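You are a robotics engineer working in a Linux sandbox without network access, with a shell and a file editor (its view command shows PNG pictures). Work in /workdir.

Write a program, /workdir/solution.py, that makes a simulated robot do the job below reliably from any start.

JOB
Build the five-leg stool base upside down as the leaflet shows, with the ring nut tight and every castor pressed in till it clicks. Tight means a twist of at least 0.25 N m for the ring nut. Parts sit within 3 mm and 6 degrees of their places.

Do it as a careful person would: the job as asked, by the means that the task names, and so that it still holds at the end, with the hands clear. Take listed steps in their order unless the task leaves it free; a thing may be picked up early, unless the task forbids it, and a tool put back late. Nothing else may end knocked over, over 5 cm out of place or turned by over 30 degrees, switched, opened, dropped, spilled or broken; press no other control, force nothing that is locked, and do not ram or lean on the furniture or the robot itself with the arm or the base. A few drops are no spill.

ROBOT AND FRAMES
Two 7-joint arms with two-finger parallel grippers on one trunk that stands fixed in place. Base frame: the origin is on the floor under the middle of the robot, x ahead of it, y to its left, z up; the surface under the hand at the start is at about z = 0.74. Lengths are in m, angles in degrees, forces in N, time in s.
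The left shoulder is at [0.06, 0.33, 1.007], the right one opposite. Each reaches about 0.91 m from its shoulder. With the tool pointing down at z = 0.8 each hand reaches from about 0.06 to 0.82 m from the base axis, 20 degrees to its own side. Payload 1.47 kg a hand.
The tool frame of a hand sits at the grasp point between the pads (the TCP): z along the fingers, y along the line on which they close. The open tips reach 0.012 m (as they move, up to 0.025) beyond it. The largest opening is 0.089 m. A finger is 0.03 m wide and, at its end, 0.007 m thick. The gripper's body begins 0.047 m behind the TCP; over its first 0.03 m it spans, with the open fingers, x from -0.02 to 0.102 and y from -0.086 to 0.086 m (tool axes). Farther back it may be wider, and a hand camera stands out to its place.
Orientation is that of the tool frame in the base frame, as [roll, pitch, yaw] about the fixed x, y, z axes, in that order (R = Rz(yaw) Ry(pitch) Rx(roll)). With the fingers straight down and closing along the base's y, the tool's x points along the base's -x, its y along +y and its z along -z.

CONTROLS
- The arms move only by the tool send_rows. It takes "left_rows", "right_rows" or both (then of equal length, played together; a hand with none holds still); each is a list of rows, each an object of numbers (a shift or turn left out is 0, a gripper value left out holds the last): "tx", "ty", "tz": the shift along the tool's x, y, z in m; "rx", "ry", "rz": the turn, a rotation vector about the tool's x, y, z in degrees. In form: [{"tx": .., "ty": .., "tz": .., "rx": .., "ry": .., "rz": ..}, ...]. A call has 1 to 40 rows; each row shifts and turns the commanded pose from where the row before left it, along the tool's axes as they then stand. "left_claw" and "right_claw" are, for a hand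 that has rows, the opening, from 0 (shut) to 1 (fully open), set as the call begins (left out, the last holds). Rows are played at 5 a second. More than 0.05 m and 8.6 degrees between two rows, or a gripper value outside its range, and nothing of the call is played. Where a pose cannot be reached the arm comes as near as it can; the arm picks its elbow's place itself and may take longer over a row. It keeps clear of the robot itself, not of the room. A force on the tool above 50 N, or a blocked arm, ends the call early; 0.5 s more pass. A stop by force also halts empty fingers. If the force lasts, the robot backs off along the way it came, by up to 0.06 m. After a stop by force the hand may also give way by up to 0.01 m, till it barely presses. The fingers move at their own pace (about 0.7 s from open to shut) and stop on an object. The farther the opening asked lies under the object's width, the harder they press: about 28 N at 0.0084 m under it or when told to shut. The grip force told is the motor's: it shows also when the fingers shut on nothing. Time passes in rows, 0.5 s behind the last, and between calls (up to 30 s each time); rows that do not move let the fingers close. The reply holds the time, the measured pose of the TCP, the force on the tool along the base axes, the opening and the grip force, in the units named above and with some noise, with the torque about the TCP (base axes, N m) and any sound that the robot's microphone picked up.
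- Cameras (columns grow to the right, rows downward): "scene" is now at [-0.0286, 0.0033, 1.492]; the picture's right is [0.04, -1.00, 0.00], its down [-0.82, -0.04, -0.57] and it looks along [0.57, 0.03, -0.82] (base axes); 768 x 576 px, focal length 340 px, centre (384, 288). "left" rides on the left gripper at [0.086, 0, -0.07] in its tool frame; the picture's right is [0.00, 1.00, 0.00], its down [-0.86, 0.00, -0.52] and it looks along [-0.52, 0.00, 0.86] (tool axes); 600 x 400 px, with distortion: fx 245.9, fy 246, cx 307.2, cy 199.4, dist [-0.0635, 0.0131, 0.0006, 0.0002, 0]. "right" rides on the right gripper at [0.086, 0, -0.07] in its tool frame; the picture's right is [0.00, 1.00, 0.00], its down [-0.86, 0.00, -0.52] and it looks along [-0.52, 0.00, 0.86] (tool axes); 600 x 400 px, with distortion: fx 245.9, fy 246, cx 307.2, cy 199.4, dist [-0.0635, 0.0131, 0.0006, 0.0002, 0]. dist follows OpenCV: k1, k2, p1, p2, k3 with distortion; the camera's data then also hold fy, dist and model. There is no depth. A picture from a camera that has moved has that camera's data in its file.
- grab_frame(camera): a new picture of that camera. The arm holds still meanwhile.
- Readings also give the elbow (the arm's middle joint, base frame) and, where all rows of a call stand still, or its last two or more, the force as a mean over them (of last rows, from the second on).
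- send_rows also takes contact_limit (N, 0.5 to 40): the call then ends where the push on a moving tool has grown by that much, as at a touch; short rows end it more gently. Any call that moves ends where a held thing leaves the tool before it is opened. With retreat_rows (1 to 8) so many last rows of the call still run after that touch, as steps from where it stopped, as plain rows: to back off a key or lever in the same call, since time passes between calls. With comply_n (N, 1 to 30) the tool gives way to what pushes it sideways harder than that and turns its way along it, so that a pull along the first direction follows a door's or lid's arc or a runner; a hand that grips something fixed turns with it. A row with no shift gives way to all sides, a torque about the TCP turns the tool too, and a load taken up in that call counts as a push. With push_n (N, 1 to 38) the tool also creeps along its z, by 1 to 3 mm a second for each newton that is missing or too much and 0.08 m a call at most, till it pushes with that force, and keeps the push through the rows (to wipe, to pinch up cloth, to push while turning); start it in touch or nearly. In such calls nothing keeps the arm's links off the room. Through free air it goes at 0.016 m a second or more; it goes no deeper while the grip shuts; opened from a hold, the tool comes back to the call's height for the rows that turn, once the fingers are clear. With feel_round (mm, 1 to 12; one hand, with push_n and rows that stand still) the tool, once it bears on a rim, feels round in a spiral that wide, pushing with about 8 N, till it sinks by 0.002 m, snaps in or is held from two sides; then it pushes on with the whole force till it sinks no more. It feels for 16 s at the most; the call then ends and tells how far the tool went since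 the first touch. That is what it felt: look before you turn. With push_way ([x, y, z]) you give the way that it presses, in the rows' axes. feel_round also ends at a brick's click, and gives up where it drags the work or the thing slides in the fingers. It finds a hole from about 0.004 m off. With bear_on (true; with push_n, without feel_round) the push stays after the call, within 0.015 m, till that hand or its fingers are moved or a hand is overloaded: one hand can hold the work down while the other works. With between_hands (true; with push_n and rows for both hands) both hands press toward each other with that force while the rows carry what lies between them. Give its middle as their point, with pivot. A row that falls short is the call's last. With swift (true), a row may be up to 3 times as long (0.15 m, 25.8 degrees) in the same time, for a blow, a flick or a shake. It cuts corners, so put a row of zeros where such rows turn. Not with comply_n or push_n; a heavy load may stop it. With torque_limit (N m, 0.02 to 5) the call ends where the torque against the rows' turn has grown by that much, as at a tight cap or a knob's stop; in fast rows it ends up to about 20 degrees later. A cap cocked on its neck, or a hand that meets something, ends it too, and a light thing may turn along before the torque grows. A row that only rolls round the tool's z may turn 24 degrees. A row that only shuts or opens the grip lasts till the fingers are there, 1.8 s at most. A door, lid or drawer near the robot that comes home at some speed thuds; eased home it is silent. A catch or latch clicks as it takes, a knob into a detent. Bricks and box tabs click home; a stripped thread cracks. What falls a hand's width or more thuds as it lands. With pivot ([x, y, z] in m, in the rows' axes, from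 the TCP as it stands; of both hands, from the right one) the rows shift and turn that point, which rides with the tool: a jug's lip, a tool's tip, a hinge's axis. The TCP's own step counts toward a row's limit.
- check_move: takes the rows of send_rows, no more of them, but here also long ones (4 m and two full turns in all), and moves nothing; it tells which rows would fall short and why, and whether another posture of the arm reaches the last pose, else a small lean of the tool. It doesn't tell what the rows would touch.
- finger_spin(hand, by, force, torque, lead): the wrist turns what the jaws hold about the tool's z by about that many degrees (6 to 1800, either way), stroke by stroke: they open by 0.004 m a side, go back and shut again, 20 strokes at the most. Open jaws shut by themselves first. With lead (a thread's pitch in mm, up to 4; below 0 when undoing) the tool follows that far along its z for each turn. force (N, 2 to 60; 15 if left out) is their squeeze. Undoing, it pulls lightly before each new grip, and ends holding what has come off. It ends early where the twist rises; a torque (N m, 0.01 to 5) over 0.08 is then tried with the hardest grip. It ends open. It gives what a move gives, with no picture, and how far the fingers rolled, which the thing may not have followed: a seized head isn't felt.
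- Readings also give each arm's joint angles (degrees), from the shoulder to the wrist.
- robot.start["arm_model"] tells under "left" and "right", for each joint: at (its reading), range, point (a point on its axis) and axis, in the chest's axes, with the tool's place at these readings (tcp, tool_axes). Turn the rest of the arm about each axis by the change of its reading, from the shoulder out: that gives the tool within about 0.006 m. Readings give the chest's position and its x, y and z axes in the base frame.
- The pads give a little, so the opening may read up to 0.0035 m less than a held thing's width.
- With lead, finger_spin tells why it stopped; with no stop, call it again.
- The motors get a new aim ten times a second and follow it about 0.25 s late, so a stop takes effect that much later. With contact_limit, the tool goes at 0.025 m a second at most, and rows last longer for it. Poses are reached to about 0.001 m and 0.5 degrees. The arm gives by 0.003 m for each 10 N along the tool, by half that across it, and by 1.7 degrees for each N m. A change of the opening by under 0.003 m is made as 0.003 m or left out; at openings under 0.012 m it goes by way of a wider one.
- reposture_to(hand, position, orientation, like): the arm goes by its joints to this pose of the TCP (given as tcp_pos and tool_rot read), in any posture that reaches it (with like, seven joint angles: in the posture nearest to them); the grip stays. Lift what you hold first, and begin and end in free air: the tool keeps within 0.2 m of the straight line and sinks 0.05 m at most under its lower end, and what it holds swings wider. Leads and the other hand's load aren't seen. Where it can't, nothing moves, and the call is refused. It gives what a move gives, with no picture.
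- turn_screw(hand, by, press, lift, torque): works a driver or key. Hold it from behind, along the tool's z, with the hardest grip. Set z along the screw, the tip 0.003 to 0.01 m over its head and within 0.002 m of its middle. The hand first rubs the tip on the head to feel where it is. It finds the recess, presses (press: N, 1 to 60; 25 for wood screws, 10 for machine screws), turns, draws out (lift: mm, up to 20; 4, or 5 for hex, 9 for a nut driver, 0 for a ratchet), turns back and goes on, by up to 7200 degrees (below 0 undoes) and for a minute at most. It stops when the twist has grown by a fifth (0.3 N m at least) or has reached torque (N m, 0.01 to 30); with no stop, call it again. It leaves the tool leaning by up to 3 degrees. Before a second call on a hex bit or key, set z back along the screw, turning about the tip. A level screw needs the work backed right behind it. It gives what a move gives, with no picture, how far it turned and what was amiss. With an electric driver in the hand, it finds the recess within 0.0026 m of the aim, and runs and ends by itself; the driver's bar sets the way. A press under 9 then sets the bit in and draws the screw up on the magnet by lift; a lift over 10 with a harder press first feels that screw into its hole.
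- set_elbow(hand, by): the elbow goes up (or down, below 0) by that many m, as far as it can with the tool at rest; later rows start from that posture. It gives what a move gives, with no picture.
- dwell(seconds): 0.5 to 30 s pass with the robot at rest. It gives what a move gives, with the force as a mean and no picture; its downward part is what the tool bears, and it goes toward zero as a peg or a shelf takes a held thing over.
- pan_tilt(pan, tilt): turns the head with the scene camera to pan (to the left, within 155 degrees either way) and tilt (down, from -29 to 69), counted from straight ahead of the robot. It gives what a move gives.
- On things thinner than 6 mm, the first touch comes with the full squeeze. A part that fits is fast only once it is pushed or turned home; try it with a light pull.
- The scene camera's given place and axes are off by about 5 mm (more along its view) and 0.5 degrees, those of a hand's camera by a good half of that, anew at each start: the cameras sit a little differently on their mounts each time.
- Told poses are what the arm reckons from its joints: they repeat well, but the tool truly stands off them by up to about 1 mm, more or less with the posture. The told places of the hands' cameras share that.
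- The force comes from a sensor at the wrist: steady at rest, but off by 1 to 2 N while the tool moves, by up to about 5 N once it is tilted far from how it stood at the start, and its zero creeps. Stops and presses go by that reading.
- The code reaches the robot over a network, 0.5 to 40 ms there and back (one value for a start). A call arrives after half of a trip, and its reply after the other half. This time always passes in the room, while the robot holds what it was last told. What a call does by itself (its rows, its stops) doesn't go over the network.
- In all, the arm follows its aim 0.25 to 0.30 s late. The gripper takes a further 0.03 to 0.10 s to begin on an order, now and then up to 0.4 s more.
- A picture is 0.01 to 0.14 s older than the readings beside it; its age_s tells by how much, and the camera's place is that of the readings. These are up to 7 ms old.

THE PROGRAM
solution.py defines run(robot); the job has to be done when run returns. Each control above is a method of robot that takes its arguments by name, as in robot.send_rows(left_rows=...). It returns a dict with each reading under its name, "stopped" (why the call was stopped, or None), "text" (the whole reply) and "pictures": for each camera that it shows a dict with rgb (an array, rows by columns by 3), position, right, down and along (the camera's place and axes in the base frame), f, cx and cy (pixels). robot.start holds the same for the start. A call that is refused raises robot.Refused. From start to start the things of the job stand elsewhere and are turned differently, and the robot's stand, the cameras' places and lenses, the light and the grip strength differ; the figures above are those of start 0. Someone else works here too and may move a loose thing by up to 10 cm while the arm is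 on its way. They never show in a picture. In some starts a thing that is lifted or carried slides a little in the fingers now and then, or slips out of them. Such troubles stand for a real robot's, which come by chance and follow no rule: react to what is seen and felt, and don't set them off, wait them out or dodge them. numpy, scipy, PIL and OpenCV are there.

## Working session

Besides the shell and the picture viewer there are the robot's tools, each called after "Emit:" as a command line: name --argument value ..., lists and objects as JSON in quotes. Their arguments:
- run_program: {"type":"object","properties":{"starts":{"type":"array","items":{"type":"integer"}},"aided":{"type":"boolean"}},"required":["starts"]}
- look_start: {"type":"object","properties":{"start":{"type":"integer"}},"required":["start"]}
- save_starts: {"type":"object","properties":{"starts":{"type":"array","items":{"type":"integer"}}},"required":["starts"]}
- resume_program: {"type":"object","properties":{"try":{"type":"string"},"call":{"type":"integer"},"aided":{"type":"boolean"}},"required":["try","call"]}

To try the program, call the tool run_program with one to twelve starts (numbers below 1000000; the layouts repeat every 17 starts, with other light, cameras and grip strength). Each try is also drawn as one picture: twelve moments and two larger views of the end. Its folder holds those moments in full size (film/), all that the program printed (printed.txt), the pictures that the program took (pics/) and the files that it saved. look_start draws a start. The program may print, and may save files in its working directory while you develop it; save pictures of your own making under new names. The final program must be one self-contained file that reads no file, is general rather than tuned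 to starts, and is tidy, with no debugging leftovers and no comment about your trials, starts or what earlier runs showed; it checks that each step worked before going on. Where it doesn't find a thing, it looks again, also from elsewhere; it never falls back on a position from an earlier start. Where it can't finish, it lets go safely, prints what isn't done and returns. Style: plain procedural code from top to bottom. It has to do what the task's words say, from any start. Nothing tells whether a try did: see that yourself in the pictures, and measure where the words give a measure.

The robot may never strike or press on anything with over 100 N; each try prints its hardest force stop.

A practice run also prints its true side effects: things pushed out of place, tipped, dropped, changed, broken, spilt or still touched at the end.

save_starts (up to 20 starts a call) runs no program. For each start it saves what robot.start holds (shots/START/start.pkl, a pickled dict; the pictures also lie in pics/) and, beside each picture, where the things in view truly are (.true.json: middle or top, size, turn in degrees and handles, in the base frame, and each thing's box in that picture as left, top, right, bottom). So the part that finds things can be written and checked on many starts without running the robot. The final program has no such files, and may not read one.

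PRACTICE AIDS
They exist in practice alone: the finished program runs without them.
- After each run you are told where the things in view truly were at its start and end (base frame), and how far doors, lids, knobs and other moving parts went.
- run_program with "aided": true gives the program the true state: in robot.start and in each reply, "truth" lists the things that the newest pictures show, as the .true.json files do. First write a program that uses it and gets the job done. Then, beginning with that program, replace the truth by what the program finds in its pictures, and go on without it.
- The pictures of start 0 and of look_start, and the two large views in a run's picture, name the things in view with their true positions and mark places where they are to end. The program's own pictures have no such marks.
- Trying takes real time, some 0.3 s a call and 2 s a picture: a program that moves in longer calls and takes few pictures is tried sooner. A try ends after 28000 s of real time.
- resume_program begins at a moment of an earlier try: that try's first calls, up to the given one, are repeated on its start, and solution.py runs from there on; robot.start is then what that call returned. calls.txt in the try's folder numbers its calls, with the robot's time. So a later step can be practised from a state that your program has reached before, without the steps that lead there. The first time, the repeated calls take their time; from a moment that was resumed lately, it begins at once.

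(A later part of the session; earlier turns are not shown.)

```bash
cd /workdir && wc -l src/*.py && cat src/a_geometry.py src/b_arm.py
```

```text
    83 src/a_geometry.py
   177 src/b_arm.py
   114 src/c_shapes.py
   110 src/d_models.py
   225 src/e_sight.py
   328 src/f_finding.py
   218 src/g_motion.py
   241 src/h_grasps.py
   257 src/i_handling.py
   400 src/j_job.py
  2153 total
import heapq

import cv2
import numpy as np
from scipy import ndimage, optimize
from scipy.spatial.transform import Rotation

HANDS = ("left", "right")
X, Y, Z = np.eye(3)

# What the program knows: the robot's last readings and what it has seen of the room.
ROBOT = {"link": None, "now": None, "arm": {}, "mount": {}, "rest": {}, "held": {}, "heard": ""}
ROOM = {"table": 0.74, "front": None, "wall": None, "leaflet": None, "parts": []}


class Failed(Exception):
    """A step did not work."""


def require(condition, trouble):
    if not condition:
        raise Failed(trouble)


# ---------------------------------------------------------------- poses

def pose(rotation=None, place=(0, 0, 0)):
    result = np.eye(4)
    if rotation is not None:
        result[:3, :3] = rotation
    result[:3, 3] = place
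    return result


def shift(x=0.0, y=0.0, z=0.0):
    return pose(None, (x, y, z))


def turn(axis, degrees):
    return pose(Rotation.from_rotvec(np.radians(degrees) * np.asarray(axis, float)).as_matrix())


def nudge(six):
    """The pose for a shift and a rotation vector (m, rad), or a stack of poses for a stack of them."""
    six = np.asarray(six, float)
    result = np.tile(np.eye(4), (*six.shape[:-1], 1, 1))
    result[..., :3, :3], result[..., :3, 3] = Rotation.from_rotvec(six[..., 3:]).as_matrix(), six[..., :3]
    return result


def inverse(frame):
    return np.linalg.inv(frame)


def apply(frame, points):
    """Points carried by one pose or by a stack of poses."""
    return points @ np.swapaxes(frame[..., :3, :3], -1, -2) + frame[..., None, :3, 3]


def unit(vectors):
    return vectors / np.maximum(np.linalg.norm(vectors, axis=-1, keepdims=True), 1e-12)


def length(vectors):
    return np.linalg.norm(vectors, axis=-1)


def angle_between(a, b):
    return np.degrees(np.arccos(np.clip(np.sum(unit(a) * unit(b), -1), -1, 1)))


def turn_between(a, b):
    """Degrees between the orientations of two poses."""
    return np.degrees(Rotation.from_matrix(a[:3, :3].T @ b[:3, :3]).magnitude())


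def heading_of(vector):
    return np.degrees(np.arctan2(vector[1], vector[0]))


def downward(place, heading, pitch=0.0, roll=0.0):
    """A tool pose: fingers down, camera toward heading, then pitched and rolled."""
    return shift(*place) @ turn(Z, heading) @ turn(X, 180) @ turn(Y, pitch) @ turn(X, roll)
# ---------------------------------------------------------------- the arms

FULL_OPENING = 0.0889


def command(name, **arguments):
    """Call the robot and keep its readings and what it heard."""
    reply = getattr(ROBOT["link"], name)(**arguments)
    ROBOT["heard"] += "".join(line for line in reply["text"].splitlines() if line.startswith("heard"))
    if "left_tcp_pos" in reply:
        ROBOT["now"] = reply
    return reply


def reading(hand, name):
    return np.array(ROBOT["now"][hand + "_" + name], float)


def tool(hand):
    rotation = Rotation.from_euler("xyz", reading(hand, "tool_rot"), degrees=True)
    return pose(rotation.as_matrix(), reading(hand, "tcp_pos"))


def joints(hand):
    return np.radians(reading(hand, "joint angles"))


def opening(hand):
    return float(reading(hand, "gripper_width"))


def other(hand):
    return HANDS[hand == "left"]


def shoulder(hand):
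    return ROBOT["arm"][hand]["point"][0]


def learn_arms(start):
    chest = pose(np.array(start["chest axes"]).T, start["chest position"])
    for hand in HANDS:
        model = start["arm_model"][hand]
        axes = Rotation.from_matrix(np.array(model["tool_axes"]).T).as_matrix()
        ROBOT["arm"][hand] = {
            "at": np.radians(model["at"]),
            "range": np.radians(model["range"]),
            "point": apply(chest, np.array(model["point"])),
            "axis": unit(np.array(model["axis"]) @ chest[:3, :3].T),
            "tool": chest @ pose(axes, model["tcp"]),
            "side": 1 if hand == "right" else -1,
        }


def forward(hand, postures):
    """Tool poses, joint points and joint axes for a stack of postures."""
    arm = ROBOT["arm"][hand]
    chain = np.tile(np.eye(4), (len(postures), 1, 1))
    points, axes = [], []
    for j, (point, axis) in enumerate(zip(arm["point"], arm["axis"])):
        points.append(chain[:, :3, :3] @ point + chain[:, :3, 3])
        axes.append(chain[:, :3, :3] @ axis)
        angle = (postures[:, j] - arm["at"][j])[:, None, None]
        cross = np.cross(np.eye(3), axis)
        step = np.tile(np.eye(4), (len(postures), 1, 1))
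        step[:, :3, :3] += np.sin(angle) * cross + (1 - np.cos(angle)) * (cross @ cross)
        step[:, :3, 3] = point - step[:, :3, :3] @ point
        chain = chain @ step
    return chain @ arm["tool"], np.stack(points, 1), np.stack(axes, 1)


def settle_joints(hand, targets, postures):
    """Bring postures to the target tool poses with the third joint kept as it is; tells which got there."""
    postures, live = postures.copy(), np.arange(len(postures))
    for _ in range(16):
        tools, points, axes = forward(hand, postures[live])
        miss = Rotation.from_matrix(targets[live, :3, :3] @ tools[:, :3, :3].transpose(0, 2, 1))
        error = np.hstack([targets[live, :3, 3] - tools[:, :3, 3], 0.3 * miss.as_rotvec()])
        rates = np.concatenate([np.cross(axes, tools[:, None, :3, 3] - points), 0.3 * axes], 2)
        rates[:, 2] = 0
        normal = rates.transpose(0, 2, 1) @ rates + 1e-4 * np.eye(6)
        step = (rates @ np.linalg.solve(normal, error[..., None]))[..., 0]
        postures[live] += step / np.maximum(1, np.abs(step).max(1, keepdims=True) / 0.5)
        postures[:, 3] = np.clip(postures[:, 3], 0.4, np.pi)
        live = live[length(error) > 1e-3]
        if len(live) == 0:
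            break
    postures[:, ::2] = (postures[:, ::2] + np.pi) % (2 * np.pi) - np.pi
    return postures, ~np.isin(np.arange(len(postures)), live)


def arm_balls(hand, postures):
    """Balls that cover the arm from the shoulder to the hand: centres and radii."""
    tools, points, axes = forward(hand, postures)
    axes = axes * ROBOT["arm"][hand]["side"]
    root, elbow, wrist = points[:, 0], points[:, 3], points[:, 4]
    tcp, out, along = tools[:, :3, 3], tools[:, :3, 0], tools[:, :3, 2]
    balls = [
        (root + 0.075 * axes[:, 1], 0.06),
        (root + 0.06 * axes[:, 1] + 0.1 * axes[:, 2], 0.06),
        (root + 0.19 * axes[:, 2], 0.055),
        (elbow, 0.06),
        (elbow - 0.075 * axes[:, 3], 0.055),
        (wrist - 0.25 * axes[:, 4] - 0.05 * axes[:, 3], 0.055),
        (wrist - 0.17 * axes[:, 4], 0.05),
        (wrist - 0.08 * axes[:, 4] - 0.015 * axes[:, 5], 0.055),
        (wrist - 0.02 * axes[:, 5], 0.055),
        (wrist + 0.02 * axes[:, 5], 0.05),
        (tcp - 0.255 * along, 0.05),
        (tcp - 0.19 * along, 0.048),
        (tcp - 0.125 * along, 0.052),
        (tcp - 0.07 * along + 0.08 * out, 0.03),
    ]
    return np.stack([ball[0] for ball in balls], 1), np.array([ball[1] for ball in balls])


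def room_gap(points):
    """Distance of points from the table, the walls and the leaflet."""
    x, y, z = np.moveaxis(points, -1, 0)
    behind, aside, _ = np.moveaxis(apply(inverse(ROOM["leaflet"]), points), -1, 0)
    leaflet = np.maximum.reduce([-behind, np.abs(aside) - 0.215, z - ROOM["table"] - 0.28])
    return np.minimum.reduce([z - ROOM["table"], y - ROOM["wall"], ROOM["front"] + 0.72 - x, leaflet])


def arm_gap(hand, postures, beside=None):
    """Least distance of the arm from the room and, given its posture, from the other arm."""
    centres, radii = arm_balls(hand, postures)
    gap = (room_gap(centres) - radii).min(1)
    if beside is not None:
        others, sizes = arm_balls(other(hand), beside[None])
        between = length(centres[:, :, None] - others) - radii[:, None] - sizes
        gap = np.minimum(gap, between.min((1, 2)) - 0.01)
    return gap


def strain(hand, postures, beside=None):
    """How awkward postures are: near a joint's end, stretched, folded or close to the room."""
    low, high = ROBOT["arm"][hand]["range"].T
    spare = np.degrees(np.minimum(postures - low, high - postures)).min(1)
    angles = np.degrees(postures)
    gap = arm_gap(hand, postures, beside)
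    cost = (np.maximum(0, 35 - spare) / 20) ** 2
    cost += (np.maximum(0, 55 - angles[:, 3]) / 20) ** 2
    cost += (np.maximum(0, 25 - np.abs(angles[:, 5])) / 25) ** 2
    cost += (np.maximum(0, 0.06 - gap) / 0.03) ** 2
    cost += (angles[:, 2] / 70) ** 2 + (angles[:, 4] / 150) ** 2
    return np.where((spare > 9) & (gap > 0.015) & (angles[:, 3] > 33), cost, np.inf)


def postures_for(hand, targets, beside=None, near=None, then=None):
    """The easiest posture for each target tool pose, and its strain (inf: out of reach).

    With then, each posture must also lead on smoothly to that tool pose.
    """
    side = ROBOT["arm"][hand]["side"]
    wrists = targets[:, :3, 3] - 0.247 * targets[:, :3, 2] - shoulder(hand)
    best, least = np.zeros((len(targets), 7)), np.full(len(targets), np.inf)
    for seeds in ([(0, 0)], [(0, 85), (0, -85), (35, 0), (-35, 0), (70, 0), (-70, 0)]):
        which = np.repeat(np.flatnonzero((least > 0.6) & (length(wrists) < 0.76)), len(seeds))
        if len(which) == 0:
            break
        postures = np.resize(np.radians([[0, 10, swing, 90, roll, 70, 0] for swing, roll in seeds]), (len(which), 7))
        postures[:, 0] = side * np.arctan2(wrists[which, 1], wrists[which, 0]) - 0.7 * postures[:, 2]
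        rest = forward(hand, postures)[0][:, :3, :3].transpose(0, 2, 1) @ targets[which, :3, :3]
        postures[:, 6] = side * np.arctan2(rest[:, 1, 0] - rest[:, 0, 1], rest[:, 0, 0] + rest[:, 1, 1])
        postures, reached = settle_joints(hand, targets[which], postures)
        cost = np.where(reached, strain(hand, postures, beside), np.inf)
        if then is not None:
            onward, reached = settle_joints(hand, then[which], postures)
            reached &= np.abs(onward - postures).max(1) < 0.8
            cost = np.where(reached, np.maximum(cost, strain(hand, onward, beside)), np.inf)
        if near is not None:
            cost += np.abs(postures - near).max(1) / 5
        for k in np.argsort(cost)[::-1]:
            if cost[k] < least[which[k]]:
                best[which[k]], least[which[k]] = postures[k], cost[k]
    return best, least
```

```bash
cd /workdir && cat src/c_shapes.py src/d_models.py
```

```text
# ---------------------------------------------------------------- solid models (sizes in mm)

def drum(paint, radius, low, high, bore=0.0, top=None, arc=(0, 360), at=np.eye(4)):
    """A round piece about z, tapering to the radius top; a piece without paint is a cut."""
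    top = radius if top is None else top

    def holds(p):
        rho = np.hypot(p[..., 0], p[..., 1])
        outer = radius + (top - radius) * (p[..., 2] - low) / (high - low)
        inside = (p[..., 2] > low) & (p[..., 2] < high) & (rho < outer) & (rho >= bore)
        if arc[1] - arc[0] < 360:
            inside &= (np.degrees(np.arctan2(p[..., 1], p[..., 0])) - arc[0]) % 360 < arc[1] - arc[0]
        return inside

    def rim(r, z, degrees):
        angle = np.radians(degrees)
        return np.stack([r * np.cos(angle), r * np.sin(angle), z + 0 * angle], -1)

    curves = []
    for r, z in ((radius, low), (top, high), (bore, low), (bore, high)):
        if r > 0:
            count = int((arc[1] - arc[0]) / 360 * (16 + 2.2 * r)) + 1
            degrees = arc[0] + (arc[1] - arc[0]) * (np.arange(count) + 0.5) / count
            curves.append((rim(r, z, degrees), rim(1, 0, degrees + 90)))
    if arc[1] - arc[0] < 360:
        curves += [line(rim(r, low, end), rim(r, high, end)) for r in (radius, bore) for end in arc]
    return {"paint": paint, "at": at, "holds": holds, "curves": curves, "side": (radius, top, low, high)}


def brick(paint, start, end, half, low, high, half_end=None, high_end=None, at=np.eye(4)):
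    """A block along x that may narrow and slope toward its end."""
    half_end = half if half_end is None else half_end
    high_end = high if high_end is None else high_end

    def holds(p):
        share = (p[..., 0] - start) / (end - start)
        return ((share > 0) & (share < 1) & (np.abs(p[..., 1]) < half + (half_end - half) * share)
                & (p[..., 2] > low) & (p[..., 2] < high + (high_end - high) * share))

    faces = [np.array([[x, -y, low], [x, y, low], [x, y, z], [x, -y, z]], float)
             for x, y, z in ((start, half, high), (end, half_end, high_end))]
    curves = [line(faces[0][k], faces[1][k]) for k in range(4)]
    curves += [line(face[k], face[k - 1]) for face in faces for k in range(4)]
    return {"paint": paint, "at": at, "holds": holds, "curves": curves, "side": None}


def line(a, b):
    count = int(np.sqrt(length(b - a)) * 1.3 + 0.37) + 1
    share = (np.arange(count)[:, None] + 0.7) / (count + 0.4)
    return a + (b - a) * share, np.tile(unit(b - a), (count, 1))


def paint_at(pieces, points):
    """For each point the index of the piece that it lies in, or -1."""
    result = np.full(points.shape[:-1], -1, np.int8)
    for index, piece in enumerate(pieces):
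        local = (points - piece["at"][:3, 3].astype(points.dtype)) @ piece["at"][:3, :3].astype(points.dtype)
        result[piece["holds"](local)] = index if piece["paint"] else -1
    return result


def build(pieces, cell=1):
    """A model in metres: its sharp edges, round sides, distance field and surface points."""
    points = np.vstack([apply(p["at"], curve[0]) for p in pieces for curve in p["curves"]])
    tangents = np.vstack([curve[1] @ p["at"][:3, :3].T for p in pieces for curve in p["curves"]])
    across = unit(np.cross(tangents, [0.21, 0.37, 0.9]))
    angle = np.radians(np.arange(0, 360, 15))[:, None, None]
    around = np.cos(angle) * across + np.sin(angle) * np.cross(tangents, across)
    free = paint_at(pieces, points + 0.25 * around) < 0
    sharp = (free.mean(0) > 0.57) & (free.mean(0) < 0.92)
    outward = unit((around * free[..., None]).sum(0))

    corner = np.floor(points.min(0)) - 3.5 * cell
    cells = np.indices(np.ceil((points.max(0) - corner) / cell + 4).astype(int), np.float32)
    index = paint_at(pieces, np.moveaxis(cells, 0, -1) * cell + corner.astype(np.float32))
    solid = index >= 0
    field = np.where(solid, 0.5 - ndimage.distance_transform_edt(solid),
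                     ndimage.distance_transform_edt(~solid) - 0.5).astype(np.float32)
    skin = np.random.default_rng(0).permutation(np.argwhere(field == -0.5))
    skin = skin[np.sort(np.unique(skin // 4, axis=0, return_index=True)[1])]
    smooth = ndimage.gaussian_filter(field, 1.2)
    normals = unit(np.stack([np.gradient(smooth, axis=k)[tuple(skin.T)] for k in range(3)], 1))
    return {
        "edges": points[sharp] / 1000, "tangents": tangents[sharp], "outward": outward[sharp],
        "sides": [(p["at"], *p["side"]) for p in pieces if p["side"] and p["paint"]],
        "cell": cell / 1000, "corner": corner / 1000, "field": field * (cell / 1000),
        "middle": (np.argwhere(solid).mean(0) * cell + corner) / 1000,
        "skin": ((skin + 0.5 * normals) * cell + corner) / 1000, "normals": normals,
        "paints": np.array([piece["paint"] or "" for piece in pieces])[index[tuple(skin.T)]],
    }


def distance_to(model, points):
    """Signed distance of points (in the model's frame) from its surface."""
    cells = (points - model["corner"]) / model["cell"]
    inner = np.clip(cells, 0, np.array(model["field"].shape) - 1)
    near = model["field"][tuple(np.moveaxis(np.rint(inner).astype(int), -1, 0))]
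    return near + length(cells - inner) * model["cell"]


def outline(model, eye):
    """All edges of a model and the horizons of its round sides as seen from eye."""
    points, tangents, outward = [model["edges"]], [model["tangents"]], [model["outward"]]
    for at, radius, top, low, high in model["sides"]:
        local = (eye * 1000 - at[:3, 3]) @ at[:3, :3]
        level = radius + (top - radius) * (local[2] - low) / (high - low)
        swing = np.arccos(np.clip(level / max(np.hypot(local[0], local[1]), 1e-6), -1, 1))
        for angle in np.arctan2(local[1], local[0]) + np.array([swing, -swing]):
            ray = np.array([np.cos(angle), np.sin(angle), 0])
            along, direction = line(radius * ray + low * Z, top * ray + high * Z)
            points.append(apply(at, along) / 1000)
            tangents.append(direction @ at[:3, :3].T)
            outward.append(np.tile(at[:3, :3] @ ray, (len(along), 1)))
    return np.vstack(points), np.vstack(tangents), np.vstack(outward)
def hub_pieces():
    pieces = [drum("metal", 62, 0, 46), drum("metal", 19.4, 46, 73.8, 13.85),
              drum("metal", 19.4, 73.8, 75.7, 13.85, top=17.2)]
    for k in range(5):
        at = turn(Z, 72 * k)
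        pieces += [brick(None, 34.15, 46.4, 13.15, 7.8, 46, at=at), brick(None, 45, 63, 7.27, 7.8, 46, at=at),
                   brick(None, 60, 61.57, 7.27, 7.8, 46, at=at)]
    return pieces


def leg_pieces():
    return [brick("black", 0, 10.6, 12.43, 9, 45.8), brick("black", 9.6, 29.8, 6.5, 7.8, 45.8),
            brick("black", 28.8, 194, 17.9, 0, 45.3, 12.95, 25.3),
            drum("black", 14.95, 0, 39.8, at=shift(202.4)), drum(None, 8.33, 8, 39.8, at=shift(202.4))]


def castor_pieces():
    axle = shift(19.2, 0, 59) @ turn(X, 90)
    pieces = [drum("steel", 3.5, 0, 2.6, top=5.48), drum("steel", 5.48, 2.6, 27.6),
              drum("black", 10.6, 26.45, 52), drum(None, 26, -23.45, 23.45, at=axle),
              drum("black", 28.65, -23.45, 23.45, 26, arc=(170.2, 311.5), at=axle),
              drum("black", 20, -6, 6, at=axle)]
    for at in (axle, axle @ turn(X, 180)):
        pieces += [drum("tyre", 23.9, 4.85, 14, top=25, at=at), drum("tyre", 25, 14, 23.1, top=23.9, at=at),
                   drum("black", 18.9, 22.1, 23.9, at=at)]
    return pieces


def tray_pieces():
    pieces = [brick("wood", -210.4, 210.4, 130.3, 0, 12), brick("wood", -196.4, 168.8, 14.2, 11, 40, at=shift(0, -88)),
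              drum("wood", 15.6, 11, 18.3, at=shift(-80, 69))]
    for k in range(5):
        pieces += [drum(None, 5.7, 12, 40, at=shift(84 * k - 182, -88)),
                   drum("wood", 4.2, 11, 22.6, at=shift(84 * k - 168, -17.6))]
    return pieces


MODELS = {
    "hub": build(hub_pieces()),
    "leg": build(leg_pieces()),
    "plate": build([drum("brass", 57.5, 0, 4.1, 19.85), drum("brass", 26, 3, 16, 19.85)]),
    "nut": build([drum("orange", 27.7, 0, 18, 19.6)]),
    "insert": build([drum("white", 7.9, 0, 26.4, 5.8), drum("white", 11.6, 25.4, 31.1, 5.8)]),
    "castor": build(castor_pieces()),
    "tray": build(tray_pieces(), 2),
    "board": build([brick("wood", -210, 210, 125, 0, 12)], 2),
    "leaflet": build([brick("white", 0, 4, 210, 0, 320)], 2),
}

BOARDS = ("tray", "board")
WHEEL = shift(0.0192, 0, 0.059)


# ---------------------------------------------------------------- the things on the table

def parts_of(*kinds, state=None):
    return [part for part in ROOM["parts"] if part["kind"] in kinds and state in (None, part["state"])]


def without(things, *parts):
    return [thing for thing in things if not any(thing is part for part in parts)]


def things_but(*parts):
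    """Everything on the table, without these parts and what the hands hold."""
    return without(ROOM["parts"], *parts, *ROBOT["held"].values())


def middle_of(part):
    return apply(part["pose"], MODELS[part["kind"]]["middle"][None])[0]


def gap_to(things, points, most=0.04):
    """Distance of points from these things, up to most."""
    gap = np.full(points.shape[:-1], most)
    low = points[..., 2] < ROOM["table"] + 0.14 + most
    spots, nearest = points[low], gap[low]
    for thing in things:
        model = MODELS[thing["kind"]]
        body = apply(thing["pose"], model["skin"][::5])
        near = ((spots > body.min(0) - most - 0.005) & (spots < body.max(0) + most + 0.005)).all(1)
        nearest[near] = np.minimum(nearest[near], distance_to(model, apply(inverse(thing["pose"]), spots[near])))
    gap[low] = nearest
    return gap


def floor_under(points):
    """The height of the table or the board under each point."""
    flat = points * [1, 1, 0] + (ROOM["table"] + 0.006) * Z
    return ROOM["table"] + 0.012 * (gap_to(parts_of(*BOARDS), flat, 0.002) < 0)


def grounded(kind, frames):
    """Poses lowered or raised till the thing touches the table or a board."""
    skin = apply(frames, MODELS[kind]["skin"][:600])
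    result = frames.copy()
    result[..., 2, 3] += np.max(floor_under(skin) - skin[..., 2], -1)
    return result


def riders_of(part):
    """The parts that are fitted to this one."""
    return [thing for thing in ROOM["parts"] if thing["state"] == "built" and thing["base"] is part]


def move(part, frame):
    """Note a part's new pose, and that of everything fitted to it."""
    for rider in riders_of(part):
        move(rider, frame @ inverse(part["pose"]) @ rider["pose"])
    part["pose"] = frame
```

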